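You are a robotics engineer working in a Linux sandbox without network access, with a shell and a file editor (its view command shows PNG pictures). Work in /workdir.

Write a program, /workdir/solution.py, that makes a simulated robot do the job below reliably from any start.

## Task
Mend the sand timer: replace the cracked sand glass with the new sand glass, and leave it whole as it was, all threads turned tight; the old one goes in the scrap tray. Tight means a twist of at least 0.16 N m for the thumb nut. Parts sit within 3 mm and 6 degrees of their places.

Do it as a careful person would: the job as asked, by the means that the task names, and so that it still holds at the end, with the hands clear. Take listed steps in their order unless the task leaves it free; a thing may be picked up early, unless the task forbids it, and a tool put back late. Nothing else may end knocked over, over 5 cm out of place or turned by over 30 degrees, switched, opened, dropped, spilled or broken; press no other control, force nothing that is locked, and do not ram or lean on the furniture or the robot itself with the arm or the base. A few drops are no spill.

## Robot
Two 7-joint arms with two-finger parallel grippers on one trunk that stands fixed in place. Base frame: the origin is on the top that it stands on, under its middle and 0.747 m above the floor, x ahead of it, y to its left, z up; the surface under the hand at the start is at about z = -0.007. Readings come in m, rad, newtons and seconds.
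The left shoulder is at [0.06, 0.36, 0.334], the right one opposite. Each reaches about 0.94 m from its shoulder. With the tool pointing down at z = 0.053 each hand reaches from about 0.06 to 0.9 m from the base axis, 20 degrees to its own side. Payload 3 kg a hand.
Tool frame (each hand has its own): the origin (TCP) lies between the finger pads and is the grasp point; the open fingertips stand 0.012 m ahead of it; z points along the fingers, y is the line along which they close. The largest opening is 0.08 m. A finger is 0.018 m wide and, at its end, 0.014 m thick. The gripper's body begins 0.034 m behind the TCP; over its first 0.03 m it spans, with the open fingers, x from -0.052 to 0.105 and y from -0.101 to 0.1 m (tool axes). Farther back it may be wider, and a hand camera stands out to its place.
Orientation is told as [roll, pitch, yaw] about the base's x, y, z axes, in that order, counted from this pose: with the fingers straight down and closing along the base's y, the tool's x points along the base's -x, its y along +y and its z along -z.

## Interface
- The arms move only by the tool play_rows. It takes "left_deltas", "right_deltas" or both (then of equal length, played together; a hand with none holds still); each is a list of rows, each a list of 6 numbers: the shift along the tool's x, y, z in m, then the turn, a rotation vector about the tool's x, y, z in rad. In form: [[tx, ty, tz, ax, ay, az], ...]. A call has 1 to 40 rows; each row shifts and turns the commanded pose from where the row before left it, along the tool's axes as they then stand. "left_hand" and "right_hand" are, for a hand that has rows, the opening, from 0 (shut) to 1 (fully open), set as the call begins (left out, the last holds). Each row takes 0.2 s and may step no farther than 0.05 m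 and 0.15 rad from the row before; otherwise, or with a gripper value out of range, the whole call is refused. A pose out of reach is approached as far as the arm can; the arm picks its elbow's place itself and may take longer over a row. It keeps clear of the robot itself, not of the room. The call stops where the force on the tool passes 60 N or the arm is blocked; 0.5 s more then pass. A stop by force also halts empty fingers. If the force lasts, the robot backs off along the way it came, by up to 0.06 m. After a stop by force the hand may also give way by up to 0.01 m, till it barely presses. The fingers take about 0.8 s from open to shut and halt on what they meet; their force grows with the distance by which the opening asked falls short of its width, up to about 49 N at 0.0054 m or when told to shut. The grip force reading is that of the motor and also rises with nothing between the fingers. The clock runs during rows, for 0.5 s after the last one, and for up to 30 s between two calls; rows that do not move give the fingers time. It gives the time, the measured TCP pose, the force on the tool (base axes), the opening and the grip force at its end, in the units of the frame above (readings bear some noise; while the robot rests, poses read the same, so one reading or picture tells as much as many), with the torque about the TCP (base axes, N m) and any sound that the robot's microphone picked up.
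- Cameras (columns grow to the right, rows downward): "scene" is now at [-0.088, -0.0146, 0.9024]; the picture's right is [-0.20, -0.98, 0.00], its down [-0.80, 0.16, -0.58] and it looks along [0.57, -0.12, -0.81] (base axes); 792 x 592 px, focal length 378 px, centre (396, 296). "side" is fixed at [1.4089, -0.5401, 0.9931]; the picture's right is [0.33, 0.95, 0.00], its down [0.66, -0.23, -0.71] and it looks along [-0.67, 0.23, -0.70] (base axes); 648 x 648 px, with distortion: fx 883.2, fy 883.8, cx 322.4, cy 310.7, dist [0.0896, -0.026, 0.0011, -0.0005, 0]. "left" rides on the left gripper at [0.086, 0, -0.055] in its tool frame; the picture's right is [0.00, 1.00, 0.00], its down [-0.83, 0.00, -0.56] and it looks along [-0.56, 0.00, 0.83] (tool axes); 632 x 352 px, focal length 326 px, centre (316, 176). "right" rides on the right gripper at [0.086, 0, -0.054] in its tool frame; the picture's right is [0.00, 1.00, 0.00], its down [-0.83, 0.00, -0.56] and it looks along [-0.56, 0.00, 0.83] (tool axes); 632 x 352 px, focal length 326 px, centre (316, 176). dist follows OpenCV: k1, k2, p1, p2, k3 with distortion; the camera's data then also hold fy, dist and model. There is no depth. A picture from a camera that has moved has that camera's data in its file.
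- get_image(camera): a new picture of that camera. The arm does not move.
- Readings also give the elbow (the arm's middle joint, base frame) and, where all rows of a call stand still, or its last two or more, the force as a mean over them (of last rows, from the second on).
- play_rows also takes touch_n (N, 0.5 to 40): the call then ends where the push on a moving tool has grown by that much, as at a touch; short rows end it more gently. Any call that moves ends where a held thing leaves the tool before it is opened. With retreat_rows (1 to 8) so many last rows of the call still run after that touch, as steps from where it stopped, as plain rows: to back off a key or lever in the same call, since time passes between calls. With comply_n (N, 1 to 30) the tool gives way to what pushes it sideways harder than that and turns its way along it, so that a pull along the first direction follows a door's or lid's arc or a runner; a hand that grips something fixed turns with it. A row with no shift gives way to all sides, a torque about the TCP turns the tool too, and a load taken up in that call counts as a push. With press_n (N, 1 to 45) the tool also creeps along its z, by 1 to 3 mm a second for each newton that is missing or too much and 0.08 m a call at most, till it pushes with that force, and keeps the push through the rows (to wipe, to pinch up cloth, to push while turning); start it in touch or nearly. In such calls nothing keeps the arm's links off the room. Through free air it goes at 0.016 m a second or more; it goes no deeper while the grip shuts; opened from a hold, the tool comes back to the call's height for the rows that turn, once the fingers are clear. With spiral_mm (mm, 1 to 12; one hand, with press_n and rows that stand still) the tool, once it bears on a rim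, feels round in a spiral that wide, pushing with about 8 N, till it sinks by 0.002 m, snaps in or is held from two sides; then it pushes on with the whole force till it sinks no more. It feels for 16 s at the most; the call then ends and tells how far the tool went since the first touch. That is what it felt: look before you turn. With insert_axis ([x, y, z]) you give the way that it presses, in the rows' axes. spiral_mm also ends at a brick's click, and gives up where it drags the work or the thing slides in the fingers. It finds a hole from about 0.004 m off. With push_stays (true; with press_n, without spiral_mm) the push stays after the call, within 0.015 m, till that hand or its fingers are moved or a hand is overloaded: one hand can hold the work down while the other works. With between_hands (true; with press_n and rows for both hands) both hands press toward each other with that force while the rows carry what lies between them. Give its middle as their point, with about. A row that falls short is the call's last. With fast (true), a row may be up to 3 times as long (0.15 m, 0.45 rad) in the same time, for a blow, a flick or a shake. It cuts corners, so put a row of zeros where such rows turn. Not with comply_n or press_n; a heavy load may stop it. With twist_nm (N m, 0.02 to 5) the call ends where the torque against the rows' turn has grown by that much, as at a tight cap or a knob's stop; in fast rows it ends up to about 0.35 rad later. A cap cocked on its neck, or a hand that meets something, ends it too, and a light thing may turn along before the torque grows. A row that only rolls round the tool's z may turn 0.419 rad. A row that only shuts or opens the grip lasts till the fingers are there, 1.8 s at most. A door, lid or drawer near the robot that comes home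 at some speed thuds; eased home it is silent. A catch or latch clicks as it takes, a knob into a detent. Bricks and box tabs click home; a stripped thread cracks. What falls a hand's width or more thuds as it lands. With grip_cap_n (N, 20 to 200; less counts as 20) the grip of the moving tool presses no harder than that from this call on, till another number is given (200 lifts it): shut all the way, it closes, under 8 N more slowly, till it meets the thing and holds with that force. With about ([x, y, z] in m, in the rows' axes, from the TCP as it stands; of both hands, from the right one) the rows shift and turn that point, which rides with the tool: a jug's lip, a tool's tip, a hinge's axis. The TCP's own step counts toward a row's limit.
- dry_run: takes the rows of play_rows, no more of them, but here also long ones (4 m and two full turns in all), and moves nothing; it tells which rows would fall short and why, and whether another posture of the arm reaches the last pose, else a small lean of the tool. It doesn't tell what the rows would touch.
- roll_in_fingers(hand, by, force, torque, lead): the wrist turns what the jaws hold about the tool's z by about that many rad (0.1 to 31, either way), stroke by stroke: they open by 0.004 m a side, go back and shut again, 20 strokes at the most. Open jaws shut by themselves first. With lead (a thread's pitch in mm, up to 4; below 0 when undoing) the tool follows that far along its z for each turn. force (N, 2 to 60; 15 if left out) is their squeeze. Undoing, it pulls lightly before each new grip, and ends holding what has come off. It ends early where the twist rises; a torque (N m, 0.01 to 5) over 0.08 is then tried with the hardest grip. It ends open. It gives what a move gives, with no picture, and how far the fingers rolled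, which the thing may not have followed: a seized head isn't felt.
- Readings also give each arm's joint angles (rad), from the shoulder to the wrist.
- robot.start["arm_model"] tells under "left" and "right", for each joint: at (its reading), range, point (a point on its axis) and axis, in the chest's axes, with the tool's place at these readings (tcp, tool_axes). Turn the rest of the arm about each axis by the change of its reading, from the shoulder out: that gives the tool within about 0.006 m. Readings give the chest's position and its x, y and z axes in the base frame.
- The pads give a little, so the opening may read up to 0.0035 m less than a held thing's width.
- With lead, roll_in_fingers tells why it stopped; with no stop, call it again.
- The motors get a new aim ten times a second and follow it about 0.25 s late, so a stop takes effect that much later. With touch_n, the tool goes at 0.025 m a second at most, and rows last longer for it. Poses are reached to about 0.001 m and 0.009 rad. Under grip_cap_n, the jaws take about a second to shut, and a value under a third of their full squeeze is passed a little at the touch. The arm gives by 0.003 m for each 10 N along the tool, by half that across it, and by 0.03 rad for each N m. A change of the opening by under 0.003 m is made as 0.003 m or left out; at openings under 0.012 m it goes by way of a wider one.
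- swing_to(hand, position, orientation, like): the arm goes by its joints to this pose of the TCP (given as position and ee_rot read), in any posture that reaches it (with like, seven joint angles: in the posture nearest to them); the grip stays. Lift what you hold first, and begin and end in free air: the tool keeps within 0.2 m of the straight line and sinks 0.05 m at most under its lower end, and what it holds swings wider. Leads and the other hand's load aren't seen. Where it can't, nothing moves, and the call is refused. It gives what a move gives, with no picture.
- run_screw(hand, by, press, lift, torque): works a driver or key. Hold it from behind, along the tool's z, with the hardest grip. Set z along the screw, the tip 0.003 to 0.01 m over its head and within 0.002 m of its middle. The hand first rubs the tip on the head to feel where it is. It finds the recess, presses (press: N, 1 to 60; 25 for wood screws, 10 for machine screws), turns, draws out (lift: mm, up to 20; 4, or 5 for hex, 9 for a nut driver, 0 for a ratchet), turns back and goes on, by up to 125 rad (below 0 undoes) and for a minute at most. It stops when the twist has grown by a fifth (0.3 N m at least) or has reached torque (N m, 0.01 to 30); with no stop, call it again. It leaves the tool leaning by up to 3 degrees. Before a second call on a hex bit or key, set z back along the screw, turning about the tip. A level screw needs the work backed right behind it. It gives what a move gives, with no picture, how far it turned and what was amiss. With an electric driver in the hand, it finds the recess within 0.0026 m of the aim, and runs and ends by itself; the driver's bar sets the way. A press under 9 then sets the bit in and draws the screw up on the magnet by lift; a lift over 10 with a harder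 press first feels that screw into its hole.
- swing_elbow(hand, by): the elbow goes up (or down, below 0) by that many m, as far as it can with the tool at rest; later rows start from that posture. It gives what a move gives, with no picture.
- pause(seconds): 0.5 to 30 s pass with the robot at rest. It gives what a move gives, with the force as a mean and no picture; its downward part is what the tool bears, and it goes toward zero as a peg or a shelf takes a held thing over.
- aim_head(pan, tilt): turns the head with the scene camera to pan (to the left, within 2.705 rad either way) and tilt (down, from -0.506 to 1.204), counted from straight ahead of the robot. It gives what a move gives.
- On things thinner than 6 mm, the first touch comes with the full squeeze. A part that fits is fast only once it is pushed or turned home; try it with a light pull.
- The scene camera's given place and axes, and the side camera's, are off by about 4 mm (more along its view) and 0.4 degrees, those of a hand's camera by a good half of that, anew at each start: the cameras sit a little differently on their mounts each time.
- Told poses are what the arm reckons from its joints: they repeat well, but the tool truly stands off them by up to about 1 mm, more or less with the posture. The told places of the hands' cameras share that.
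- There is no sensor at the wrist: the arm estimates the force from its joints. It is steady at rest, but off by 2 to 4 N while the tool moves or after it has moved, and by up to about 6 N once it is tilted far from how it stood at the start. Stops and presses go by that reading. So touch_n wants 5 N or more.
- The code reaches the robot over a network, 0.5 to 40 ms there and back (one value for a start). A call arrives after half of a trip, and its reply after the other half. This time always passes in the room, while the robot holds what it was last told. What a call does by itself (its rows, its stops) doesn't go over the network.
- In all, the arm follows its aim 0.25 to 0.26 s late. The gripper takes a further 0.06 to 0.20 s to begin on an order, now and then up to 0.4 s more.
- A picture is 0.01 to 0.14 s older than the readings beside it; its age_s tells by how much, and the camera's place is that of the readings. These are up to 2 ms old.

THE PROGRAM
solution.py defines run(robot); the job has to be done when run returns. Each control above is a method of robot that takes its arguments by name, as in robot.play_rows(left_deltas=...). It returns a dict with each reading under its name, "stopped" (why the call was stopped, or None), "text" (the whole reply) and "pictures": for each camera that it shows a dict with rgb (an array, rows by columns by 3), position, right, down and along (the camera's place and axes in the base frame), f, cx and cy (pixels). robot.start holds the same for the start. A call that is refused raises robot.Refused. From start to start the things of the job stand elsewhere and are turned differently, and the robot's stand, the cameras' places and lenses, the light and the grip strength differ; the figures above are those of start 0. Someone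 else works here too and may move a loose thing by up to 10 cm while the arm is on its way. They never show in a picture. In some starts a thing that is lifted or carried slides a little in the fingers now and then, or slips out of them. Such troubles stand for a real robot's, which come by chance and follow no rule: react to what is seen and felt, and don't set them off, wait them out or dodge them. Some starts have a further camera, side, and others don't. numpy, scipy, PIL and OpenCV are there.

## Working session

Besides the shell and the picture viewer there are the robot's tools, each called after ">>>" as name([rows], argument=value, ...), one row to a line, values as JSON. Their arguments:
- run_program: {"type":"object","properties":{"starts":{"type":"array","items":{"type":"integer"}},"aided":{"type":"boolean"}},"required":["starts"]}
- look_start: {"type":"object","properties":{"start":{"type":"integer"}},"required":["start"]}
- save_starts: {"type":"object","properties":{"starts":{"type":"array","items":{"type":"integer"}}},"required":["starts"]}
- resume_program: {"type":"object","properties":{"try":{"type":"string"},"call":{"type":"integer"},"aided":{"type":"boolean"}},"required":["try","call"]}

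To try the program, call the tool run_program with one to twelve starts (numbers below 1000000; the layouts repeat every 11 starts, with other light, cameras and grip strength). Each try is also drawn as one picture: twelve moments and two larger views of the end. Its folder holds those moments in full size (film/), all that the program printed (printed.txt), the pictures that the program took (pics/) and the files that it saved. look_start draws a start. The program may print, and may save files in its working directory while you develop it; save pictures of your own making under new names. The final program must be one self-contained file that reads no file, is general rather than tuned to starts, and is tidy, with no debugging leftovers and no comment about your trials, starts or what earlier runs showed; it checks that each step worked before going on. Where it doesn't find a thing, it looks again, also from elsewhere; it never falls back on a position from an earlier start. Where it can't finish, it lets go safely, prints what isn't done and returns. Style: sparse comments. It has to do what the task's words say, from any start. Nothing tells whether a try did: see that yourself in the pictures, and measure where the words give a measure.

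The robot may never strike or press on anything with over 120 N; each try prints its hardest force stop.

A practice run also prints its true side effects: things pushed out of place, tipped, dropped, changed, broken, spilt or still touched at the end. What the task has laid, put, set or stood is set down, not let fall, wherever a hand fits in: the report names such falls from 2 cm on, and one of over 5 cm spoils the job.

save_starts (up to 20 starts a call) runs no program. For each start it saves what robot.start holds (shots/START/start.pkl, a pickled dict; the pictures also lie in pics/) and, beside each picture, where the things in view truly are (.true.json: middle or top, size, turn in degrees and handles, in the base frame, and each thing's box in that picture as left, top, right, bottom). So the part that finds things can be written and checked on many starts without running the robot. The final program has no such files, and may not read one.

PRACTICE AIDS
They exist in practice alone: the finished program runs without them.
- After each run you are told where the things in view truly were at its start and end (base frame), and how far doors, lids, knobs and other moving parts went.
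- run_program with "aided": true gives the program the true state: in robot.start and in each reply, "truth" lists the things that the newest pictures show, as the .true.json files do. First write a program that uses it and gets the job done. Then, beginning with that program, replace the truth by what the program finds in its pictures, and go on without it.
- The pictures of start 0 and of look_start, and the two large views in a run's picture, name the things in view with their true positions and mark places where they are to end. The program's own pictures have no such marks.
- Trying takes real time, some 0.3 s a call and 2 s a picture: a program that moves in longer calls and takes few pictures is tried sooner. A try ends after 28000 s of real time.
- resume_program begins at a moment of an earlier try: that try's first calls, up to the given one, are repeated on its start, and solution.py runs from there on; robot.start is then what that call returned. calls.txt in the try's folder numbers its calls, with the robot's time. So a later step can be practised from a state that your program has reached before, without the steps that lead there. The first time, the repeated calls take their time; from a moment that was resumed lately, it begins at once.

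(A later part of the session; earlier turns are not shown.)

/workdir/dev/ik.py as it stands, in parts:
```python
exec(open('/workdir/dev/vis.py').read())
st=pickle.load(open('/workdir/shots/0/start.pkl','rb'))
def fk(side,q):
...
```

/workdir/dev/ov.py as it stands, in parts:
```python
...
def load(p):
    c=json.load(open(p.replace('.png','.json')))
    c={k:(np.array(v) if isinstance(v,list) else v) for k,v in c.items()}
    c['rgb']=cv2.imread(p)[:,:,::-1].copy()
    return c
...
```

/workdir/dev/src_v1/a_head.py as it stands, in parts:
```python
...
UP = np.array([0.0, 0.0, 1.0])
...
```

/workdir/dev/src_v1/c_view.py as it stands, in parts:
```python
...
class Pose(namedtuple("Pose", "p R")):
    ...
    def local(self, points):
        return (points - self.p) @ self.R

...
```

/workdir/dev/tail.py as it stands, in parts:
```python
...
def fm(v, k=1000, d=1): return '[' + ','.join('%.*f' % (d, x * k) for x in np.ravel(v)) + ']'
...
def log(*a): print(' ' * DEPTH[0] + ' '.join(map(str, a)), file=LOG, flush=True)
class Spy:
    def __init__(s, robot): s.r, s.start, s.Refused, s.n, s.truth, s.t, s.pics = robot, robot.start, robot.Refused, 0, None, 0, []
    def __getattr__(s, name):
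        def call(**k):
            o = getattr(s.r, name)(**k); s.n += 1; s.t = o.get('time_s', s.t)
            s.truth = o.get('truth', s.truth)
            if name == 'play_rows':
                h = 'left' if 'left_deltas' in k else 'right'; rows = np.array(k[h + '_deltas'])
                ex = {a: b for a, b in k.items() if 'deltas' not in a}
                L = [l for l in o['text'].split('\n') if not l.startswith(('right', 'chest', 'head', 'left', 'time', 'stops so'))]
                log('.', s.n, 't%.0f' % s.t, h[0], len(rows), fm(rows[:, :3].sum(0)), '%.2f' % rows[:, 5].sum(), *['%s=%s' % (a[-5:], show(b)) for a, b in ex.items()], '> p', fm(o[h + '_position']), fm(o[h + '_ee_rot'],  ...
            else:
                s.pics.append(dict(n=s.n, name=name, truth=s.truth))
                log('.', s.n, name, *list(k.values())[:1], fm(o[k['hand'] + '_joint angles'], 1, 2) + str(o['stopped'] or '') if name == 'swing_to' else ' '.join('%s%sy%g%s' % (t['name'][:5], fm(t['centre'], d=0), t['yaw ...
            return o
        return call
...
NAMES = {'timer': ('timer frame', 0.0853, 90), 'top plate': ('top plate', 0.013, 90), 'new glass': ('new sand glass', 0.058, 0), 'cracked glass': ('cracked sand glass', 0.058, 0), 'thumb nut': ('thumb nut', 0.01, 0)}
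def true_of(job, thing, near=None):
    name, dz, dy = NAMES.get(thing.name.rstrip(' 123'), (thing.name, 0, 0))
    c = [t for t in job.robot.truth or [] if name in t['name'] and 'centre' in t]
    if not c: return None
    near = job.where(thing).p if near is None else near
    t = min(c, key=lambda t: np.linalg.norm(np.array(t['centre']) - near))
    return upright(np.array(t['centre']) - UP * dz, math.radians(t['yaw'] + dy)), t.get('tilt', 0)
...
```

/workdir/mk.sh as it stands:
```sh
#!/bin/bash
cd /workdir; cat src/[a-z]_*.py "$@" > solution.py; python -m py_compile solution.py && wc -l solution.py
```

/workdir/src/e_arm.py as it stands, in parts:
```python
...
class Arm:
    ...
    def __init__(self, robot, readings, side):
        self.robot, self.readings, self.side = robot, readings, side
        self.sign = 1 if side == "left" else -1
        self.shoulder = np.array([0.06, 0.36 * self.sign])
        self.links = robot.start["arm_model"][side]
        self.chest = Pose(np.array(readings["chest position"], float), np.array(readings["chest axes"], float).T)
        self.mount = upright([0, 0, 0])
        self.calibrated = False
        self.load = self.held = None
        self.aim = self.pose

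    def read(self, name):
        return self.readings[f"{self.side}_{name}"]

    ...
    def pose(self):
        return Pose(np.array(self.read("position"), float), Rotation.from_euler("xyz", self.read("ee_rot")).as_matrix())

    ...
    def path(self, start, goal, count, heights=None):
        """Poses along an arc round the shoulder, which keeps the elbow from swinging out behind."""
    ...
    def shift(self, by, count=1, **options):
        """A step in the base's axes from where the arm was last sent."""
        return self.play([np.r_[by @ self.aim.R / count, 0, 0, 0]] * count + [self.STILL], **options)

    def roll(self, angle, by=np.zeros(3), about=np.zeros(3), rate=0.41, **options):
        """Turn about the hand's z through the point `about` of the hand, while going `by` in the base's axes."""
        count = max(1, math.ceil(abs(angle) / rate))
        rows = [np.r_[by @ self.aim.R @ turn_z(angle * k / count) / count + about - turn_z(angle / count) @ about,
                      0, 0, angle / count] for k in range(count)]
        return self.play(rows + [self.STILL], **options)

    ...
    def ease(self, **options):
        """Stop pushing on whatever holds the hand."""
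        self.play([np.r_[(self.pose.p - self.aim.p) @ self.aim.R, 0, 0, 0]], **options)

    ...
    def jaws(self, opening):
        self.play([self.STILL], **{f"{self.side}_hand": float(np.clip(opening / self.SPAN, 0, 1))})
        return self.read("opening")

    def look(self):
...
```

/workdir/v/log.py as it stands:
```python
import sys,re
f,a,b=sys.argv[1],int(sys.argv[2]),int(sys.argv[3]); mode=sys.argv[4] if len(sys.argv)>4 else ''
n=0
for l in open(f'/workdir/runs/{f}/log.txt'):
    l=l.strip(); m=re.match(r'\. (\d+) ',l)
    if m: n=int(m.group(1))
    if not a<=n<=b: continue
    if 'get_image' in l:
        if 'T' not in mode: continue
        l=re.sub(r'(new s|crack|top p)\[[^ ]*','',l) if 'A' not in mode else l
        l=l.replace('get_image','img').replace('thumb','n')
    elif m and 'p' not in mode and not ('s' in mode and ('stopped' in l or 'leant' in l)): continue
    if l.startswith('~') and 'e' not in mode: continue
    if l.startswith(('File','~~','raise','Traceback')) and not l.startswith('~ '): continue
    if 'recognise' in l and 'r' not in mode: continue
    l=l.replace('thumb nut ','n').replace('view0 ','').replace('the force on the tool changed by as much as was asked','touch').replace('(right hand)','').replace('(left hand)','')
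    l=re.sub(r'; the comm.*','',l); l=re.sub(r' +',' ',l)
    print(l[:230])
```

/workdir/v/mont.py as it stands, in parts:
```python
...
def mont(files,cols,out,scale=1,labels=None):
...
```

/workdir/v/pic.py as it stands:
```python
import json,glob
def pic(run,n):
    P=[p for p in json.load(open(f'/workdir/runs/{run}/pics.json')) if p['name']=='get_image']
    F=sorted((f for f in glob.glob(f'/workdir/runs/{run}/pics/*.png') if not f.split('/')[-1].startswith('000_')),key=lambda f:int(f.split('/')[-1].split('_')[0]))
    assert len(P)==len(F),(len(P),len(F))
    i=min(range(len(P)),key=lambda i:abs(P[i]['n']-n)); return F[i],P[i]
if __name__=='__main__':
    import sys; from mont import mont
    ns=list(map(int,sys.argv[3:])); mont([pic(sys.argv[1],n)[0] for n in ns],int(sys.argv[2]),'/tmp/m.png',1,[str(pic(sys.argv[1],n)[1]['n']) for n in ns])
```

```bash
cd /workdir && python v/log.py 020_start0 338 378 pTA | sed -e 's/timer\[[^ ]* //; s/new s[^ ]* //; s/top p[^ ]* //; s/ q \[[^]]*\]//' | cut -c1-170; for r in 020_start1 020_start2 020_start0 020_start3 020_start7; do grep -o "_hand=0 .* o2[0-9.]* g[0-9]*" runs/$r/log.txt | grep -o "o2.*" | sort | uniq -c | tr '\n' ' ' | tr -s ' '; echo; done
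```

```text
. 338 t498 r 7 [0.0,0.0,11.9] 0.00 uch_n=5 > p [700.4,-600.5,18.3] [0.2,-0.1,-44.9] F [0.6,-1.0,0.0] o24.4 g49 stopped in row 6 : touch
. 339 t499 r 4 [0.0,-0.0,4.7] 0.00 uch_n=5 > p [699.6,-600.3,18.2] [0.2,-0.1,-44.9] F [-0.1,-0.4,0.7] o24.4 g50 stopped in row 3 : touch
= lower [700.0,-600.0,13.6]y-44.9 -> 0.004598
. 340 t500 r 1 [0.0,0.0,0.0] 0.00 _hand=0.5225 > p [699.6,-600.3,18.1] [0.2,-0.1,-44.9] F [0.4,-0.3,0.0] o41.3 g0
= set_down [700.0,-600.0,-6.7]y-45.2 0.004 -> True
. 341 t501 r 4 [-0.1,0.2,-50.0] 0.00 > p [699.8,-599.6,68.5] [0.2,-0.1,-44.9] F [-0.7,-0.4,0.1] o41.3 g0
> take cup
. 342 t502 r 1 [0.0,0.0,0.0] 0.00 _hand=0.7125 > p [699.8,-599.6,68.4] [0.2,-0.1,-44.9] F [-0.7,-0.4,0.1] o57.5 g0
. 343 t503 r 2 [-0.0,0.0,-9.2] 0.00 > p [699.8,-599.6,77.1] [0.2,-0.1,-44.9] F [-0.2,0.4,-0.1] o57.5 g0
. 344 t507 r 16 [226.5,302.5,-128.6] -1.57 > p [499.4,-277.5,206.7] [0.2,0.4,45.0] F [-0.6,0.5,-0.2] o57.5 g0
. 345 swing_to right [0.13,-0.10,0.06,2.55,0.00,0.69,-0.60]
. 346 img right cork [498,-278,138]y105 n[750,-240,3]y166 n[500,0,3]y56 n[550,-50,3]y166 crack[498,-278,81]y105
. 347 t511 r 12 [0.2,0.5,0.0] 1.58 > p [498.5,-277.8,206.4] [0.1,-0.1,-45.1] F [-0.1,0.0,0.0] o57.5 g0
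. 348 img right cork [498,-278,138]y105 n[750,-240,3]y166 n[500,0,3]y56 n[550,-50,3]y166 crack[498,-278,81]y105
= pinpoint timer station -> (view0) [498.3,-277.8,-6.7]y74.9 ERR[0.3,0.2,0.6]y-0.1 t0
. 349 t513 r 4 [-0.1,0.1,40.0] 0.00 > p [498.3,-277.8,166.1] [0.1,-0.1,-45.0] F [0.4,1.3,0.2] o57.5 g0
. 350 t515 r 11 [-0.0,-0.0,19.8] 0.00 uch_n=5 > p [498.4,-277.7,146.3] [0.1,-0.1,-45.0] F [-0.1,1.5,0.9] o57.5 g0
= lower [498.3,-277.8,146.3]y-45.2 -> 2.776e-17
. 351 t517 r 1 [0.0,0.0,0.0] 0.00 _hand=0 > p [498.4,-277.7,146.3] [0.1,-0.1,-45.0] F [0.0,1.5,0.9] o46.5 g48
= grasp cup -> True
. 352 t519 r 9 [0.0,0.0,-24.0] 0.00 > p [498.2,-277.9,170.8] [0.1,-0.1,-45.0] F [0.2,0.0,-0.4] o46.5 g49
. 353 t520 r 3 [0.0,0.0,-20.0] 0.00 > p [498.1,-277.8,190.2] [0.1,-0.1,-45.0] F [0.5,0.4,-1.0] o46.5 g49
> park cup
. 354 t526 r 2 [0.0,0.0,-9.8] 0.00 > p [498.0,-277.9,200.0] [0.1,-0.1,-45.0] F [1.0,0.4,-0.2] o46.5 g49
. 355 t532 r 26 [4.4,563.2,-9.0] -2.36 > p [269.0,239.1,210.1] [0.0,-0.1,90.2] F [1.2,0.7,-0.5] o46.5 g48
. 356 swing_to right [1.00,0.41,0.26,1.85,-0.13,0.90,-0.26]
. 357 swing_to right [1.20,0.39,0.04,1.86,-0.02,0.89,-0.33]
. 358 t536 r 7 [0.0,-0.0,157.0] -0.00 > p [270.4,240.4,51.7] [0.1,-0.1,90.1] F [0.0,1.5,-0.5] o46.4 g48
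. 359 img right cork [270,240,43]y-120 n[750,-240,3]y166 n[500,0,3]y56 n[550,-50,3]y166 crack[498,-278,81]y105
= gauge -> (0.9301 [0.1,0.3,-13.4]y119.9t0.4) was [0.0,-0.0,-14.0]y119.9 TRUE [-0.4,0.4,-14.2]t0
. 360 t537 r 2 [0.0,-0.0,0.6] 0.00 > p [270.3,240.4,51.9] [0.1,0.0,90.1] F [0.0,1.5,-0.5] o46.4 g48
. 361 t538 r 4 [0.0,0.0,36.4] 0.00 > p [269.2,239.9,14.8] [0.2,0.0,90.2] F [-0.8,-0.5,-0.2] o46.4 g48
. 362 t539 r 2 [-0.1,-0.6,-0.3] 0.00 > p [270.0,239.8,15.0] [0.1,0.0,90.1] F [-0.2,-0.4,-0.3] o46.4 g48
. 363 t541 r 7 [0.0,-0.0,11.7] 0.00 uch_n=5 > p [270.8,240.0,7.0] [0.1,0.0,90.2] F [-0.6,-0.4,-0.3] o46.4 g48 stopped in row 6 : touch
. 364 t542 r 3 [0.0,-0.0,3.7] 0.00 uch_n=5 > p [270.7,240.0,7.0] [0.1,0.0,90.2] F [-1.0,-0.4,-0.1] o46.4 g48 stopped in row 3 : touch
= lower [270.0,240.0,3.3]y90.0 -> 0.0037
. 365 t543 r 1 [0.0,0.0,0.0] 0.00 _hand=0.7125 > p [270.7,240.1,7.0] [0.1,0.0,90.1] F [-0.9,-0.2,-0.6] o57.5 g0
= set_down [270.0,240.0,-6.7]y-150.1 0.004 -> True
. 366 t544 r 4 [0.0,0.1,-50.0] 0.00 > p [271.1,240.4,57.3] [0.1,0.0,90.2] F [0.7,1.7,-0.4] o57.5 g0
> take cracked glass
. 367 t545 r 1 [0.0,0.0,0.0] 0.00 _hand=0.55 > p [271.1,240.4,57.1] [0.1,0.0,90.2] F [0.7,1.7,-0.3] o46.8 g23
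. 368 t546 r 2 [0.0,0.0,-4.8] 0.00 > p [270.9,240.2,61.4] [0.1,0.0,90.2] F [0.7,1.7,-0.6] o46.8 g23
. 369 t551 r 22 [428.7,-412.0,-140.0] 0.79 > p [498.4,-277.2,201.4] [-0.1,-0.1,45.0] F [-0.4,0.0,-0.5] o46.8 g23
. 370 swing_to right [0.20,-0.09,-0.02,2.56,-0.00,0.67,-0.60]
. 371 img right cork [498,-278,193]y-165t1 n[750,-240,3]y166 n[500,0,3]y56 n[550,-50,3]y166 crack[498,-278,81]y105
. 372 t556 r 12 [0.0,0.1,0.0] 1.57 > p [498.4,-277.8,200.8] [-0.2,-0.1,-45.0] F [0.2,1.2,-0.6] o46.8 g23
. 373 img right cork [498,-278,192]y106t1 n[750,-240,3]y166 n[500,0,3]y56 n[550,-50,3]y166 crack[498,-278,81]y105
= pinpoint timer station -> (view0) [498.2,-277.9,-6.7]y75.0 ERR[0.2,0.1,0.6]y-0.0 t0
. 374 t557 r 4 [-0.1,-0.2,40.0] 0.00 > p [498.3,-277.8,161.2] [-0.2,-0.1,-44.9] F [-0.1,0.5,-0.2] o46.8 g22
. 375 t560 r 11 [-0.0,0.0,19.9] 0.00 uch_n=5 > p [499.2,-277.6,146.6] [-0.2,-0.1,-44.9] F [0.0,1.0,-0.3] o46.7 g23 stopped in row 10 : touch
. 376 t561 r 4 [0.0,0.0,5.3] 0.00 uch_n=5 > p [498.9,-277.5,146.6] [-0.2,-0.1,-44.9] F [-0.2,0.6,0.4] o46.7 g23 stopped in row 3 : touch
= lower [498.2,-277.9,141.3]y-45.1 -> 0.0053
. 377 t562 r 1 [0.0,0.0,0.0] 0.00 > p [498.9,-277.5,146.6] [-0.2,-0.1,-44.9] F [-0.2,0.5,0.2] o46.7 g23
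. 378 t562 r 1 [0.0,0.0,0.0] 0.00 _hand=0.6712 > p [498.8,-277.5,146.5] [-0.2,-0.1,-44.9] F [-0.3,0.6,-0.5] o53.7 g0
 1 o22.2 g36 11 o22.2 g37 1 o22.6 g36 15 o22.6 g37 1 o22.6 g38 2 o22.9 g36 24 o22.9 g37 1 o22.9 g38 4 o23.3 g37 6 o24.4 g37 1 o29.2 g36 1 o29.2 g37 
 1 o22.3 g49 2 o22.4 g48 6 o22.4 g49 1 o22.4 g50 4 o22.6 g49 1 o22.6 g50 1 o23.0 g50 4 o23.1 g49 2 o23.2 g48 7 o23.2 g49 1 o23.3 g48 
 3 o22.2 g49 1 o22.2 g50 8 o22.4 g49 1 o22.4 g50 1 o22.5 g48 2 o22.5 g49 1 o22.5 g50 3 o22.7 g49 1 o22.7 g50 1 o22.9 g48 4 o22.9 g49 4 o23.0 g49 1 o24.4 g49 1 o28.9 g49 1 o29.4 g49 
 1 o22.1 g63 8 o22.3 g63 2 o22.3 g64 1 o22.5 g62 4 o22.5 g63 2 o22.5 g64 3 o22.8 g63 2 o23.0 g62 9 o23.0 g63 1 o24.6 g63 
 10 o22.0 g64 4 o22.2 g64 2 o22.4 g64 8 o22.7 g64 1 o22.9 g63 5 o22.9 g64 1 o22.9 g65 1 o24.4 g64 
```

```bash
cd /workdir && python - <<'E'
import sys; sys.path.insert(0,'v')
from pic import pic; from mont import mont
fs=[pic('020_start0',n) for n in (358,370)]+[pic('020_start2',n) for n in (76,84)]
mont([f[0] for f in fs],2,'/tmp/m.png',1,[str(f[1]['n']) for f in fs])
E
```

```text
(no output)
```

View /tmp/m.png

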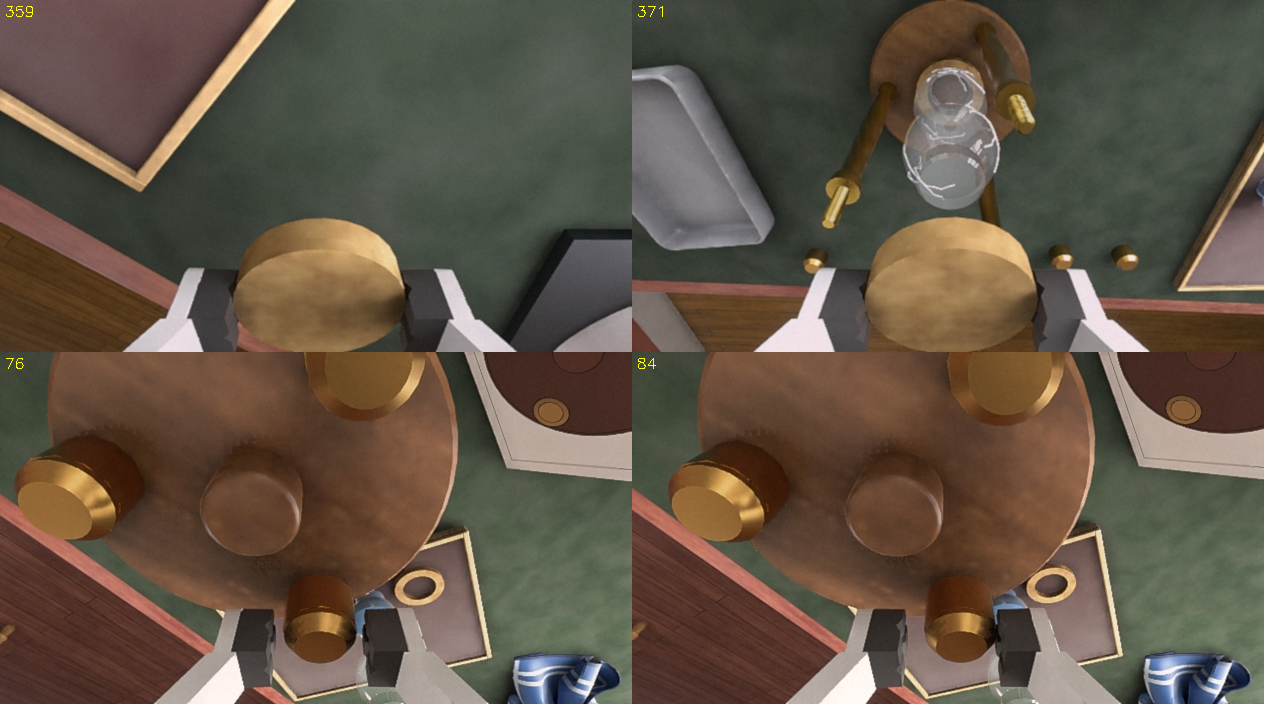

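```bash
cd /workdir && python - <<'E'
import pickle,json,numpy as np
s=pickle.load(open('shots/0/start.pkl','rb'))
am=json.loads(json.dumps(s['arm_model'],default=lambda x:x.tolist()))
t=open('dev/tail.py').read()
if 'ARM_MODEL' not in t:
    t=t.replace("class Spy:","ARM_MODEL = %r\nclass Spy:"%am)
    t=t.replace("= robot, robot.start, robot.Refused, 0, None, 0, []","= robot, {'arm_model': ARM_MODEL, **robot.start}, robot.Refused, 0, None, 0, []")
    open('dev/tail.py','w').write(t)
E
cat > /tmp/m.py <<'E'
NAMES['cup']=('cup',0.0055,0)
def main(job):
    arm=job.arm=job.arms[0]; nut=job.nuts[0]
    def rep(tag):
        arm.look(); q,t=true_of(job,nut,arm.pose.p); print(tag,fm(arm.pose.local(q.p)),'yaw %.0f'%math.degrees(q.yaw),t,'o%.1f'%(arm.read('opening')*1000),fm(arm.read('ft_force'),1))
    rep('start')
    arm.aim=Pose(arm.pose.p-UP*0.0016,arm.pose.R)
    arm.ease(left_hand=0.3625); rep('open')
    arm.jaws(0.035); rep('35')
    arm.jaws(0.045); rep('45')
    arm.shift(-UP*0.002); rep('down')
    arm.shift(UP*0.004); rep('up')
    arm.jaws(0.0); rep('shut')
    arm.jaws(0.029); rep('open')
E
./mk.sh dev/tail.py /tmp/m.py; grep -n "^8[0-4]" runs/020_start2/calls.txt | cut -c1-200; grep -A1 "^ *\. 8[23] " runs/020_start2/log.txt | cut -c1-120
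```

```text
1367 solution.py
80:80 136.7 s play_rows
81:81 137.6 s play_rows
82:82 140.7 s play_rows
83:83 142.0 s play_rows
84:84 142.0 s get_image
  . 82 t141 l 13 [0.0,0.0,-0.7] -4.71 > p [378.3,116.5,181.5] [-0.2,-0.1,52.4] F [0.1,-0.1,5.7] q [0.47,-0.17,0.19] o22.
  ~ [1.3,0.7,5.1]
  . 83 t142 l 1 [-1.3,-0.6,-5.1] 0.00 _hand=0.3625 > p [378.3,117.0,184.8] [-0.2,-0.1,52.4] F [-1.4,0.4,-0.2] q [0.47,-0
  ~ [0.0,0.5,3.3]
```

```bash
cd /workdir && python v/log.py 020_start2 28 83 pe | grep -v "^=" | sed -e 's/ q \[[^]]*\]//; s/ t[0-9]* l//' | awk '/^~/{printf " %s\n",$0;next}{printf "%s",$0}' | cut -c1-150
```

```text
. 29 3 [-0.1,-0.2,25.0] -0.00 > p [372.1,115.1,192.2] [0.2,0.1,142.0] F [0.1,-1.3,1.5] o29.0 g0 ~ [0.4,0.3,-0.6]
. 30 11 [-0.0,0.0,19.4] 0.00 uch_n=5 > p [372.3,115.2,174.0] [0.2,0.1,142.0] F [-0.6,-0.3,0.7] o29.0 g0 ~ [0.6,0.4,0.6]
. 31 2 [0.0,0.0,0.6] -0.00 > p [372.3,115.2,173.1] [0.1,0.1,142.0] F [0.0,-0.2,1.3] o29.0 g0 ~ [0.6,0.4,0.3]
. 32 1 [0.0,0.0,0.0] 0.00 _hand=0 > p [372.1,114.9,173.2] [0.0,0.2,142.0] F [-1.4,-0.1,1.2] o22.6 g49 ~ [0.4,0.1,0.4]
. 33 2 [0.4,0.7,1.6] 0.00 > p [372.1,114.8,173.2] [0.0,0.2,141.9] F [-2.9,4.6,7.3] o22.6 g49 ~ [0.5,0.8,2.0]
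. 34 13 [0.0,0.0,-0.7] -4.71 > p [372.3,114.9,173.9] [-0.1,0.0,52.4] F [-1.6,0.8,3.3] o22.6 g48 ~ [0.7,0.9,2.0]
. 35 1 [-1.1,-0.0,-2.0] 0.00 _hand=0.3625 > p [372.3,114.6,175.0] [-0.1,-0.1,51.9] F [-1.1,-2.3,0.6] o28.5 g0 ~ [0.0,-0.3,1.1]
. 37 13 [0.0,0.0,0.0] 4.71 > p [372.4,114.9,174.4] [-0.1,0.1,141.9] F [-0.3,-0.8,0.3] o28.5 g0 ~ [0.1,0.0,0.5]
. 39 2 [-0.2,-0.6,0.4] 0.00 > p [372.4,115.8,174.3] [-0.1,0.1,142.0] F [-0.2,-0.2,0.6] o28.5 g0 ~ [-0.1,0.3,0.8]
. 40 1 [0.0,0.0,0.0] 0.00 _hand=0 > p [372.4,115.6,174.4] [-0.2,0.2,142.0] F [-0.7,-2.1,0.9] o23.1 g49 ~ [-0.1,0.1,0.9]
. 41 2 [0.4,0.7,1.6] 0.00 > p [372.4,115.5,174.4] [-0.2,0.1,142.1] F [-2.0,2.8,6.8] o23.1 g49 ~ [0.0,0.8,2.5]
. 42 13 [0.0,0.0,-0.7] -4.71 > p [372.9,115.6,175.1] [-0.2,0.0,52.2] F [-2.2,2.9,3.3] o23.1 g50 ~ [0.5,0.9,2.4]
. 43 1 [-1.0,0.2,-2.4] 0.00 _hand=0.3625 > p [372.9,115.3,176.2] [-0.2,0.0,51.7] F [-0.4,-1.1,-0.8] o29.1 g0 ~ [0.0,-0.3,1.1]
. 45 13 [0.0,0.0,0.0] 4.71 > p [372.7,115.4,176.1] [-0.1,0.2,142.0] F [-2.0,-0.4,1.8] o29.1 g0 ~ [-0.2,-0.2,1.0]
. 47 2 [-0.0,0.1,0.8] 0.00 > p [372.9,115.4,175.5] [-0.1,0.1,142.2] F [-0.8,-0.3,1.2] o29.1 g0 ~ [0.1,-0.1,1.2]
. 48 1 [0.0,0.0,0.0] 0.00 _hand=0 > p [372.9,115.4,175.6] [-0.1,0.2,142.2] F [-1.1,-0.2,1.3] o22.6 g49 ~ [0.1,-0.1,1.3]
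. 49 2 [0.4,0.7,1.6] 0.00 > p [372.9,115.3,175.6] [-0.1,0.1,142.2] F [-2.8,4.0,7.4] o22.6 g49 ~ [0.3,0.6,2.9]
. 50 13 [0.0,0.0,-0.7] -4.71 > p [373.5,115.4,176.5] [-0.1,0.1,52.3] F [-1.3,-0.3,3.5] o22.6 g49 ~ [0.9,0.7,3.1]
. 51 1 [-1.1,-0.3,-3.1] 0.00 _hand=0.3625 > p [374.4,115.2,178.6] [-0.1,0.1,51.8] F [-1.8,-1.3,0.1] o29.5 g0 ~ [0.9,-0.2,2.1]
. 53 13 [0.0,0.0,0.0] 4.71 > p [373.5,115.3,178.2] [-0.1,-0.1,141.7] F [0.3,-1.0,0.2] o29.5 g0 ~ [0.0,-0.1,1.7]
. 55 2 [-0.2,-0.1,1.5] -0.00 > p [373.4,115.1,177.0] [-0.1,-0.1,141.9] F [0.5,-0.8,-0.1] o29.5 g0 ~ [-0.0,-0.5,2.0]
. 56 1 [0.0,0.0,0.0] 0.00 _hand=0 > p [373.5,115.3,177.1] [-0.1,-0.1,141.9] F [0.8,0.3,0.0] o23.1 g49 ~ [0.1,-0.3,2.1]
. 57 2 [0.4,0.7,1.6] 0.00 > p [373.5,115.1,177.1] [-0.1,-0.2,141.9] F [-1.3,3.7,6.4] o23.1 g49 ~ [0.2,0.3,3.7]
. 58 13 [0.0,0.0,-0.7] -4.71 > p [374.4,115.5,177.8] [-0.1,-0.1,52.0] F [2.6,2.3,3.7] o23.1 g49 ~ [1.1,0.7,3.6]
. 59 1 [-1.3,-0.5,-3.6] 0.00 _hand=0.3625 > p [374.9,114.9,179.9] [-0.1,-0.1,52.0] F [-0.9,0.1,-0.5] o29.1 g0 ~ [0.5,-0.6,2.1]
. 61 13 [0.0,0.0,0.0] 4.71 > p [374.9,115.6,179.3] [0.1,-0.1,141.9] F [-2.1,-0.6,-0.6] o29.1 g0 ~ [0.5,0.1,1.5]
. 63 2 [-0.1,-0.4,2.0] 0.00 > p [375.0,115.6,178.0] [0.1,-0.1,142.1] F [-1.6,-0.5,0.6] o29.1 g0 ~ [0.5,-0.3,2.2]
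. 64 1 [0.0,0.0,0.0] 0.00 _hand=0 > p [374.9,115.5,178.0] [0.1,-0.1,142.1] F [-2.1,-1.1,0.6] o22.6 g49 ~ [0.4,-0.4,2.2]
. 65 2 [0.3,0.7,1.6] 0.00 > p [374.9,115.5,178.0] [0.1,-0.1,142.1] F [-3.3,0.9,6.2] o22.6 g49 ~ [0.5,0.4,3.8]
. 66 13 [0.0,0.0,-0.7] -4.71 > p [375.4,115.7,178.5] [0.0,-0.2,52.2] F [1.6,1.1,3.8] o22.6 g49 ~ [1.0,0.6,3.6]
. 67 1 [-1.1,-0.4,-3.6] 0.00 _hand=0.3625 > p [375.5,116.0,181.3] [0.0,-0.2,52.2] F [-0.3,-0.9,-0.7] o28.5 g0 ~ [0.1,0.3,2.8]
. 69 13 [0.0,0.0,0.0] 4.71 > p [375.3,115.7,181.0] [0.0,0.2,142.2] F [-1.2,-0.2,0.4] o28.5 g0 ~ [-0.1,0.0,2.5]
. 71 2 [0.2,-0.7,2.0] -0.00 > p [376.5,115.6,178.8] [0.0,0.1,142.4] F [-1.4,-1.1,0.2] o28.5 g0 ~ [0.5,-0.6,2.3]
. 72 1 [0.0,0.0,0.0] 0.00 _hand=0 > p [376.5,115.5,178.8] [0.0,0.1,142.4] F [-1.6,-0.9,0.2] o23.1 g49 ~ [0.5,-0.7,2.3]
. 73 2 [0.3,0.7,1.6] 0.00 > p [376.5,115.5,178.8] [0.0,0.2,142.4] F [-2.4,-0.2,3.0] o23.1 g49 ~ [0.7,0.1,3.8]
. 74 13 [0.0,0.0,-0.7] -4.71 > p [376.5,115.8,179.7] [0.0,0.0,52.4] F [2.4,1.8,3.4] o23.1 g49 ~ [0.7,0.4,4.0]
. 75 1 [-0.8,-0.3,-4.0] 0.00 _hand=0.3625 > p [377.0,115.7,182.6] [0.0,0.0,52.1] F [-0.4,-0.1,0.8] o29.1 g0 ~ [0.5,-0.1,2.9]
. 77 13 [0.0,0.0,0.0] 4.71 > p [376.5,115.9,183.5] [0.0,-0.1,142.1] F [-0.9,-1.2,1.3] o29.1 g0 ~ [0.0,0.1,3.8]
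. 79 2 [0.1,-1.1,2.4] 0.00 > p [378.2,117.0,180.8] [0.0,-0.1,142.3] F [-0.5,-1.7,0.1] o29.1 g0 ~ [1.0,0.4,3.5]
. 80 1 [0.0,0.0,0.0] 0.00 _hand=0 > p [378.0,116.5,180.8] [0.0,-0.1,142.3] F [-1.2,-3.4,0.5] o22.3 g49 ~ [0.8,-0.1,3.5]
. 81 2 [0.3,0.7,1.6] 0.00 > p [378.0,116.6,180.5] [-0.1,-0.1,142.3] F [-2.7,2.5,6.4] o22.3 g49 ~ [1.0,0.8,4.8]
. 82 13 [0.0,0.0,-0.7] -4.71 > p [378.3,116.5,181.5] [-0.2,-0.1,52.4] F [0.1,-0.1,5.7] o22.2 g49 ~ [1.3,0.7,5.1]
. 83 1 [-1.3,-0.6,-5.1] 0.00 _hand=0.3625 > p [378.3,117.0,184.8] [-0.2,-0.1,52.4] F [-1.4,0.4,-0.2] o29.3 g1 ~ [0.0,0.5,3.3]
```

>>> resume_program(try="020_start2", call=82, aided=true)

```text
start 2: the program ran to its end; ended at 148 s after 15 calls; force stops 0; side effects: none; picture: runs/022_start2/film.png
truly, at the start (base frame, m): timer frame middle [0.363, 0.07, 0.081], turned 110.0 degrees; new sand glass middle [0.436, 0.281, 0.062], turned -157.0 degrees; top plate middle [0.363, 0.07, 0.159], turned 110.0 degrees; thumb nut middle [0.321, 0.055, 0.166], turned 110.0 degrees; thumb nut middle [0.398, 0.041, 0.166], turned 110.0 degrees; thumb nut middle [0.371, 0.114, 0.166], turned 110.0 degrees; cracked sand glass middle [0.363, 0.07, 0.084], turned 110.0 degrees; scrap tray top [0.39, -0.261, 0.0], turned 54.0 degrees; scrap tray middle [0.39, -0.261, 0.011], turned 54.0 degrees; spares board middle [0.472, 0.321, 0.003], turned 75.0 degrees
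truly, at the end (base frame, m): timer frame middle [0.368, 0.075, 0.081], turned 105.0 degrees; new sand glass middle [0.436, 0.281, 0.062], turned -157.0 degrees; top plate middle [0.368, 0.075, 0.159], turned 105.0 degrees; thumb nut middle [0.324, 0.063, 0.166], turned 105.0 degrees; thumb nut middle [0.4, 0.043, 0.166], turned 105.0 degrees; thumb nut middle [0.379, 0.118, 0.171], turned -160.0 degrees; cracked sand glass middle [0.368, 0.076, 0.084], turned 105.0 degrees; scrap tray top [0.39, -0.261, 0.0], turned 54.0 degrees; timer leaflet middle [0.16, 0.023, 0.128], turned 86.0 degrees; spares board middle [0.472, 0.321, 0.003], turned 75.0 degrees; scrap tray middle [0.39, -0.261, 0.011], turned 54.0 degrees
start [0.3,0.8,-20.6] yaw -161 0 o22.2 [0.1,-0.1,5.7]
open [1.4,3.8,-20.3] yaw -159 0 o29.5 [-2.1,1.8,1.5]
35 [2.1,4.4,-20.2] yaw -159 0 o35.5 [-1.0,-0.9,0.6]
45 [2.1,4.4,-20.2] yaw -159 0 o44.5 [-0.7,-1.0,0.4]
down [1.9,4.7,-18.7] yaw -159 0 o44.5 [-0.9,-1.1,-0.1]
up [2.3,4.6,-22.2] yaw -159 0 o44.5 [-0.6,-0.1,-0.5]
shut [3.1,0.0,-22.1] yaw -160 0 o22.4 [-0.8,0.7,-0.8]
open [3.2,0.1,-22.1] yaw -160 0 o29.4 [-0.3,-0.1,-0.7]
done 15 calls 148.1 s
```

```bash
cd /workdir && cat > /tmp/m.py <<'E'
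NAMES['cup']=('cup',0.0055,0)
def main(job):
    arm=job.arm=job.arms[1]; nut=job.cup
    def rep(tag):
        arm.look(); q,t=true_of(job,nut,arm.pose.p); print(tag,fm(arm.pose.local(q.p)),'yaw %.0f'%math.degrees(q.yaw),t,'o%.1f'%(arm.read('opening')*1000),fm(arm.read('ft_force'),1))
    rep('start')
    arm.jaws(0.057); rep('57')
    arm.jaws(0.07); rep('70')
    arm.shift(UP*0.006,2); rep('up6')
    arm.shift(-UP*0.007,2); rep('down7')
    arm.shift(UP*0.006,2); rep('up6')
    arm.shift(-UP*0.005,2); rep('down5')
    arm.roll(0.3); rep('roll')
    arm.shift(UP*0.006,2); rep('up6')
    arm.shift(-UP*0.006,2); rep('down6')
    arm.jaws(0.047); rep('shut')
    arm.jaws(0.057); rep('open')
    arm.shift(UP*0.006,2); rep('up6')
E
./mk.sh dev/tail.py /tmp/m.py
```

```text
1371 solution.py
```

>>> resume_program(try="020_start0", call=364, aided=true)

```text
start 0: the program ran to its end; ended at 555 s after 25 calls; force stops 0; side effects: none; picture: runs/023_start0/film.png
truly, at the start (base frame, m): timer frame middle [0.501, -0.275, 0.078], turned 107.0 degrees; new sand glass middle [0.351, 0.007, 0.059], turned 42.0 degrees; top plate middle [0.501, -0.275, 0.157], turned 107.0 degrees; thumb nut middle [0.458, -0.288, 0.164], turned 107.0 degrees; thumb nut middle [0.534, -0.306, 0.164], turned 107.0 degrees; thumb nut middle [0.511, -0.232, 0.164], turned 107.0 degrees; cracked sand glass middle [0.501, -0.275, 0.081], turned 107.0 degrees; scrap tray top [0.726, -0.397, -0.003], turned 141.0 degrees; timer leaflet middle [0.331, -0.377, 0.126], turned 131.0 degrees
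truly, at the end (base frame, m): timer frame middle [0.498, -0.278, 0.078], turned 105.0 degrees; new sand glass middle [0.351, 0.007, 0.059], turned 42.0 degrees; cork cup middle [0.272, 0.236, -0.001], turned -118.0 degrees; top plate middle [0.699, -0.601, 0.006], turned -15.0 degrees; thumb nut middle [0.75, -0.24, 0.003], turned 166.0 degrees; thumb nut middle [0.5, 0.0, 0.003], turned 56.0 degrees; thumb nut middle [0.55, -0.05, 0.003], turned 166.0 degrees; cracked sand glass middle [0.498, -0.278, 0.081], turned 105.0 degrees; scrap tray top [0.726, -0.397, -0.003], turned 141.0 degrees; spares board middle [0.322, 0.069, 0.0], turned 137.0 degrees; polishing cloth middle [0.055, 0.171, 0.02], its own corners [[0.076, 0.171, -0.006], [-0.023, 0.226, 0.001], [0.077, 0.111, 0.046], [0.117, 0.069, -0.006]], 19% lying open
start [-0.1,-0.0,-13.6] yaw -120 0 o46.4 [-1.0,-0.4,-0.1]
57 [-1.2,-5.0,-13.6] yaw -119 0 o57.5 [-0.8,-0.1,-0.7]
70 [-1.2,-12.0,-13.6] yaw -119 0 o70.5 [-1.0,-0.1,-0.6]
up6 [-0.2,-12.1,-13.6] yaw -119 1 o70.5 [-0.7,0.1,-0.1]
down7 [-0.2,-11.2,-12.6] yaw -119 0 o70.5 [0.3,0.5,0.0]
up6 [-0.3,-11.5,-18.7] yaw -119 0 o70.5 [0.5,0.9,-1.0]
down5 [-0.3,-11.5,-13.7] yaw -119 0 o70.5 [0.8,1.0,-0.4]
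roll [-3.7,-11.0,-13.5] yaw -119 0 o70.5 [0.7,0.7,-0.6]
up6 [-3.9,-10.8,-19.7] yaw -119 0 o70.5 [0.3,0.5,-0.2]
down6 [-3.5,-10.9,-13.3] yaw -119 0 o70.5 [-0.7,0.9,0.6]
shut [-4.4,-0.1,-13.5] yaw -118 0 o47.5 [-0.4,1.2,1.1]
open [-4.4,-0.1,-13.4] yaw -118 0 o57.5 [-0.7,1.0,0.6]
up6 [-4.0,-0.5,-19.7] yaw -118 0 o57.5 [-1.3,0.4,0.2]
done 25 calls 554.8 s
```

```bash
cd /workdir && grep -l "left the tool" runs/*/*.txt; for f in $(grep -l "left the tool" runs/*/log.txt); do echo $f; grep -B4 -A1 "left the tool" $f | cut -c1-260 | head -12; done; ls runs/012_start0; tail -n 2 runs/012_start*/printed.txt | cut -c1-150
```

```text
runs/008_start3/log.txt
runs/012_start2/log.txt
runs/012_start5/log.txt
runs/014_start0/log.txt
runs/008_start3/log.txt
12 by 498.2 p [0.497,0.3992,0.0238] e [0,0.2,-0.2] [-0.007,-0.002,-1.566] F [-1,-0.6,1.8] T [-0.05,-0.1,-0.1] 0.0361 0.1
13 grip 499.1 p [0.497,0.3992,0.0238] e [0,0.2,-0.2] [-0.007,-0.002,-1.566] F [-0.9,-0.5,2.2] T [-0.08,-0.07,-0.1] 0.023 63.1
       nut [0.497,0.398,0.016] -72.0 12 frame [0.543,0.059,0.081] 67.0 0
14 by 501.6 p [0.4989,0.3987,0.2445] e [1.9,-0.3,0.5] [-0.007,-0.002,-1.566] F [-1.5,-0.6,-1.2] T [-0.09,-0.11,0.06] 0.023 62.7
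15 go 502.6 p [0.5094,0.3237,0.2453] e [-34.6,264.7,-4.7] [-0.005,0.007,-1.215] F [-1.5,-0.4,0.3] T [-0.04,-0.11,-0.03] 0.0 45.8 heard: thud stopped in row 3 (left hand): the held thing left the tool; the commanded pose is now the measured one
16 pic left
runs/012_start2/log.txt
40 pic left
41 by 45.8 p [0.4352,0.2815,0.1216] e [-0.8,0.5,-0.4] [-0.002,0.002,-0.212] F [-1,-1,0.5] T [0.04,-0.23,0.08] 0.0439 0.1
42 grip 47.0 p [0.435,0.2816,0.1214] e [-1,0.6,-0.6] [-0.002,0.002,-0.212] F [-0.9,-1,0.6] T [0.02,-0.24,0.07] 0.0294 48.9
43 pic left
44 by 48.1 p [0.4346,0.2821,0.1816] e [-1.4,1.1,-0.4] [0,0,-0.212] F [-0.6,-0.3,0.2] T [-0.11,-0.13,-0.1] 0.0 35.5 stopped in row 3 (left hand): the held thing left the tool; the commanded pose is now the measured one
45 pic left
runs/012_start5/log.txt
37 pic left
38 by 39.2 p [0.3427,0.012,0.122] e [-0.3,0,0] [0,0,-0.892] F [0.6,0.9,-0.1] T [-0.18,0,0.17] 0.044 0.1
39 grip 40.5 p [0.3427,0.012,0.1221] e [-0.3,0,0.1] [0,-0.002,-0.892] F [0.3,0.3,-0.3] T [-0.08,-0.05,0.11] 0.0293 34.4
40 pic left
41 by 41.9 p [0.3431,0.0122,0.1813] e [0.1,0.2,-0.7] [0.002,0.002,-0.892] F [-0.9,1,0] T [-0.21,-0.09,-0.03] 0.0 18.3 stopped in row 3 (left hand): the held thing left the tool; the commanded pose is now the measured one
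42 pic left
runs/014_start0/log.txt
  . 144 get_image right timer[501,-285,78]y107 new s[351,7,59]y42 top p[501,-285,157]y107 thumb[458,-298,164]y107 thumb[534,-316,164]y107 thumb[511,-241,177]y-72 crack[501,-285,81]y107
  = recognise view0 timer -> True s0.68 [501.0,-284.7,-6.7]y76.7
  . 145 t192 r 3 [0.1,-0.1,-30.0] 0.00 > p [511.3,-240.8,214.6] [-0.2,0.2,-75.1] F [1.0,0.2,-1.2] T [-0.03,0.11,-0.14] o22.4 g49
> park thumb nut 1
 . 146 t195 r 20 [-28.1,155.2,71.3] -2.65 > p [546.7,-113.7,171.0] [-0.5,0.3,30.0] F [0.0,-0.4,0.2] T [-0.14,0.03,0.04] o0.0 g38 stopped in row 14 (right hand): the held thing left the tool; the commanded pose is now the measured one
Traceback (most recent call last):
calls.txt
film.png
log.txt
printed.txt
solution.py
truth.json
==> runs/012_start0/printed.txt <==
1 49.1 0.0298 1

==> runs/012_start1/printed.txt <==
1 36.6 0.0285 0

==> runs/012_start10/printed.txt <==
1 64.1 0.0298 0

==> runs/012_start14/printed.txt <==
0 34.4 0.0292 0

==> runs/012_start18/printed.txt <==
1 37.4 0.0292 1

==> runs/012_start2/printed.txt <==
1 35.5 0.0 0

==> runs/012_start4/printed.txt <==
0 36.3 0.0296 0

==> runs/012_start5/printed.txt <==
0 18.3 0.0 1

==> runs/012_start6/printed.txt <==
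1 58.3 0.0291 1

==> runs/012_start7/printed.txt <==
1 64.5 0.0286 0

==> runs/012_start8/printed.txt <==
0 32.4 0.0295 0

==> runs/012_start9/printed.txt <==
0 31.9 0.0294 0
```

```bash
cd /workdir && python - <<'E'
import json
for s in (2,5):
    T=json.load(open(f'runs/012_start{s}/truth.json'))
    for k,v in list(T.items())[-4:]:
        print(s,k,v['tag'],[(t['centre'],t['tilt']) for t in v['truth'] if t['name'].startswith('new')])
E
tail -n 6 runs/012_start2/log.txt | cut -c1-150; grep -A8 "left the tool" runs/008_start3/log.txt | cut -c1-200; python - <<'E'
import json
for s in (0,1,4,6,7,8,9,10,14,18):
    T=json.load(open(f'/workdir/runs/012_start{s}/truth.json'))
    print(s,[(v['tag'],[(t['centre'][2],t['tilt']) for t in v['truth'] if t['name'].startswith('new')]) for k,v in list(T.items())[-3:]])
E
```

```text
2 35 glass [([0.436, 0.281, 0.062], 0)]
2 40 glass_near [([0.436, 0.281, 0.062], 0)]
2 43 glass_grip [([0.436, 0.282, 0.062], 0)]
2 45 glass_held [([0.436, 0.28, 0.062], 0)]
5 32 glass [([0.343, 0.012, 0.061], 0)]
5 37 glass_near [([0.343, 0.012, 0.061], 0)]
5 40 glass_grip [([0.343, 0.012, 0.061], 0)]
5 42 glass_held [([0.345, 0.011, 0.061], 1)]
45 pic left
       new san[0.436,0.28,0.062] y-157 t0
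46 by 49.3 p [0.4346,0.2819,0.1318] e [0,-0.2,0.2] [-0.002,0.002,-0.212] F [-1.8,-0.6,3] T [0.05,-0.32,0.08] 0.0 35.0
47 by 50.3 p [0.4346,0.2819,0.1318] e [0,-0.2,15.2] [-0.002,0.002,-0.212] F [-1.3,0.5,0.7] T [-0.08,-0.15,0.11] 0.0 35.0 stopped in row 2 (left hand):
48 grip 51.6 p [0.4346,0.2819,0.1319] e [0,0,0.1] [-0.002,0.002,-0.21] F [-0.7,0.4,0.5] T [-0.05,-0.05,0.08] 0.0451 0.0
49 by 52.6 p [0.4349,0.2821,0.2117] e [0.3,0.2,-0.1] [0,0,-0.212] F [0.2,-0.7,-0.4] T [-0.02,0.02,-0.08] 0.0451 0.1
15 go 502.6 p [0.5094,0.3237,0.2453] e [-34.6,264.7,-4.7] [-0.005,0.007,-1.215] F [-1.5,-0.4,0.3] T [-0.04,-0.11,-0.03] 0.0 45.8 heard: thud stopped in row 3 (left hand): the held thing left the tool;
16 pic left
17 go 505.8 p [0.2316,0.1796,0.2114] e [-316.884,165.265,1.4] [-0.009,0.007,-1.213] F [1.4,-1.9,1.7] T [0.05,0.14,0.04] 0.0 45.4
18 roll 507.1 p [0.2327,0.1802,0.2117] e [-315.784,165.865,1.7] [0.003,0.01,0.134] F [-0.2,-1.5,-0.7] T [0.21,-0.06,-0.12] 0.0 45.5
19 pic left
       nut [0.504,0.36,0.014] -71.0 0 frame [0.543,0.059,0.081] 67.0 0
off [ 0.2713  0.1798 -0.1977]
20 go 507.9 p [0.2302,0.1814,0.2125] e [-46.9841,346.865,-167.2] [0.003,0.01,0.127] F [-0.1,-2.2,1] T [0.29,0.01,-0.14] 0.0 45.3
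21 settle 510.3 p [-0.0331,0.04,0.3562] e [-357.268,552.329,-190.7] [0.005,0.003,0.133] F [1,-0.6,-0.5] T [-0.13,0.08,-0.1] 0.0 46.1
0 [('glass_near', [(0.059, 0)]), ('glass_grip', [(0.059, 1)]), ('glass_held', [(0.119, 1)])]
1 [('glass_near', [(0.064, 0)]), ('glass_grip', [(0.064, 0)]), ('glass_held', [(0.118, 0)])]
4 [('glass_near', [(0.064, 0)]), ('glass_grip', [(0.064, 0)]), ('glass_held', [(0.124, 0)])]
6 [('glass_near', [(0.058, 0)]), ('glass_grip', [(0.058, 0)]), ('glass_held', [(0.118, 1)])]
7 [('glass_near', [(0.061, 0)]), ('glass_grip', [(0.061, 0)]), ('glass_held', [(0.122, 0)])]
8 [('glass_near', [(0.056, 0)]), ('glass_grip', [(0.056, 0)]), ('glass_held', [(0.117, 0)])]
9 [('glass_near', [(0.057, 0)]), ('glass_grip', [(0.057, 0)]), ('glass_held', [(0.116, 0)])]
10 [('glass_near', [(0.06, 0)]), ('glass_grip', [(0.06, 0)]), ('glass_held', [(0.12, 0)])]
14 [('glass_near', [(0.062, 0)]), ('glass_grip', [(0.062, 0)]), ('glass_held', [(0.122, 0)])]
18 [('glass_near', [(0.061, 0)]), ('glass_grip', [(0.061, 1)]), ('glass_held', [(0.122, 1)])]
```

```bash
cd /workdir && python - <<'E'
import json,numpy as np
for s in (0,1,2,4,5,6,7,8,9,10,14,18):
    T=json.load(open(f'/workdir/runs/012_start{s}/truth.json'))
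    first={t['name']:t.get('centre') or t.get('top') for t in json.load(open(f'shots/{s}/pics/000_scene.true.json'))['things']}; out=[]
    for k,v in T.items():
        for t in v['truth']:
            c=t.get('centre') or t.get('top')
            if t['name']!='thumb nut' and np.hypot(*(np.array(c)-first.setdefault(t['name'],c))[:2])>0.008: out.append((k,t['name'],c)); first[t['name']]=c
    print(s,out)
E
cat dev/ik.py | head -50; python -c "
import pickle;s=pickle.load(open('/workdir/shots/0/start.pkl','rb'));print(s['arm_model']['right'])"
```

```text
0 []
1 []
2 []
4 []
5 []
6 []
7 []
8 []
9 []
10 []
14 []
18 []
exec(open('/workdir/dev/vis.py').read())
st=pickle.load(open('/workdir/shots/0/start.pkl','rb'))
def fk(side,q):
    m=st['arm_model'][side]; R=np.eye(3); p=np.zeros(3); pts=[]
    for a,c,ax,x in zip(m['at'],m['point'],m['axis'],q):
        pts.append(R@c+p); r=Rotation.from_rotvec(unit(np.array(ax))*(x-a)).as_matrix(); p=p+R@(c-r@c); R=R@r
    return R@m['tcp']+p+[0,0,.334],R@np.array(m['tool_axes']).T,np.array(pts)+[0,0,.334]
def ik(side,P):
    m=st['arm_model'][side]; lo,hi=np.array(m['range']).T; Rt=P.R@np.diag([-1,1,-1]); sh=np.array([0.06,0.36 if side=='left' else -0.36])
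    def f(q):
        p,R,pts=fk(side,q); return np.r_[(p-P.p)*100,Rotation.from_matrix(R.T@Rt).as_rotvec()*20,0.05*q[2]]
    r=least_squares(f,[math.atan2(*(P.p[:2]-sh)[::-1]),0.2,0,2,0,0.8,0],bounds=(lo+.05,hi-.05)); return r.x,np.abs(r.fun[:6]).max(),fk(side,r.x)[2]
if __name__=='__main__':
  for name,c in {'0':(.501,-.275),'2':(.363,.07),'7':(.499,.13),'6':(.425,-.062)}.items():
    for az in (-60,-80,-100,-120,-140):
        h=math.radians(az); d=np.array([math.cos(h),math.sin(h),0])
        q,e,pts=ik('left',upright(np.r_[c,0.175]-0.043*d,h).nudged([0,0,0,0,-0.95,0]))
        print(name,az,'err%.2f'%e,np.round(q,2),'elbow',np.round(pts[3],2),'wrist',np.round(pts[5],2))
{'at': [-0.17279, -0.58713, -0.05829, 2.45254, -0.03386, 1.27514, -0.21328], 'range': [[-2.86234, 2.86234], [-1.72788, 1.72788], [-2.86234, 2.86234], [0.10472, 3.03687], [-2.86234, 2.86234], [-0.57596, 3.12414], [-3.64774, 2.07694]], 'point': [[0.06, -0.36, 0.0], [0.06, -0.36, 0.0], [-0.1125, -0.3299, 0.2631], [-0.0457, -0.3464, 0.3087], [0.3363, -0.4313, 0.2759], [0.3363, -0.4313, 0.2759], [0.4224, -0.4498, 0.169]], 'axis': [[0.0, 0.0, 1.0], [0.1719, 0.9851, 0.0], [-0.5457, 0.0953, 0.8325], [0.2194, 0.9751, 0.0323], [0.9354, -0.2009, -0.2909], [0.2099, 0.9777, -0.0001], [0.0005, -0.0002, -1.0]], 'slides': [False, False, False, False, False, False, False], 'tcp': [0.4225, -0.4498, 0.069], 'tool_axes': [[-1.0, -0.0017, -0.0005], [-0.0017, 1.0, -0.0002], [0.0005, -0.0002, -1.0]]}
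```

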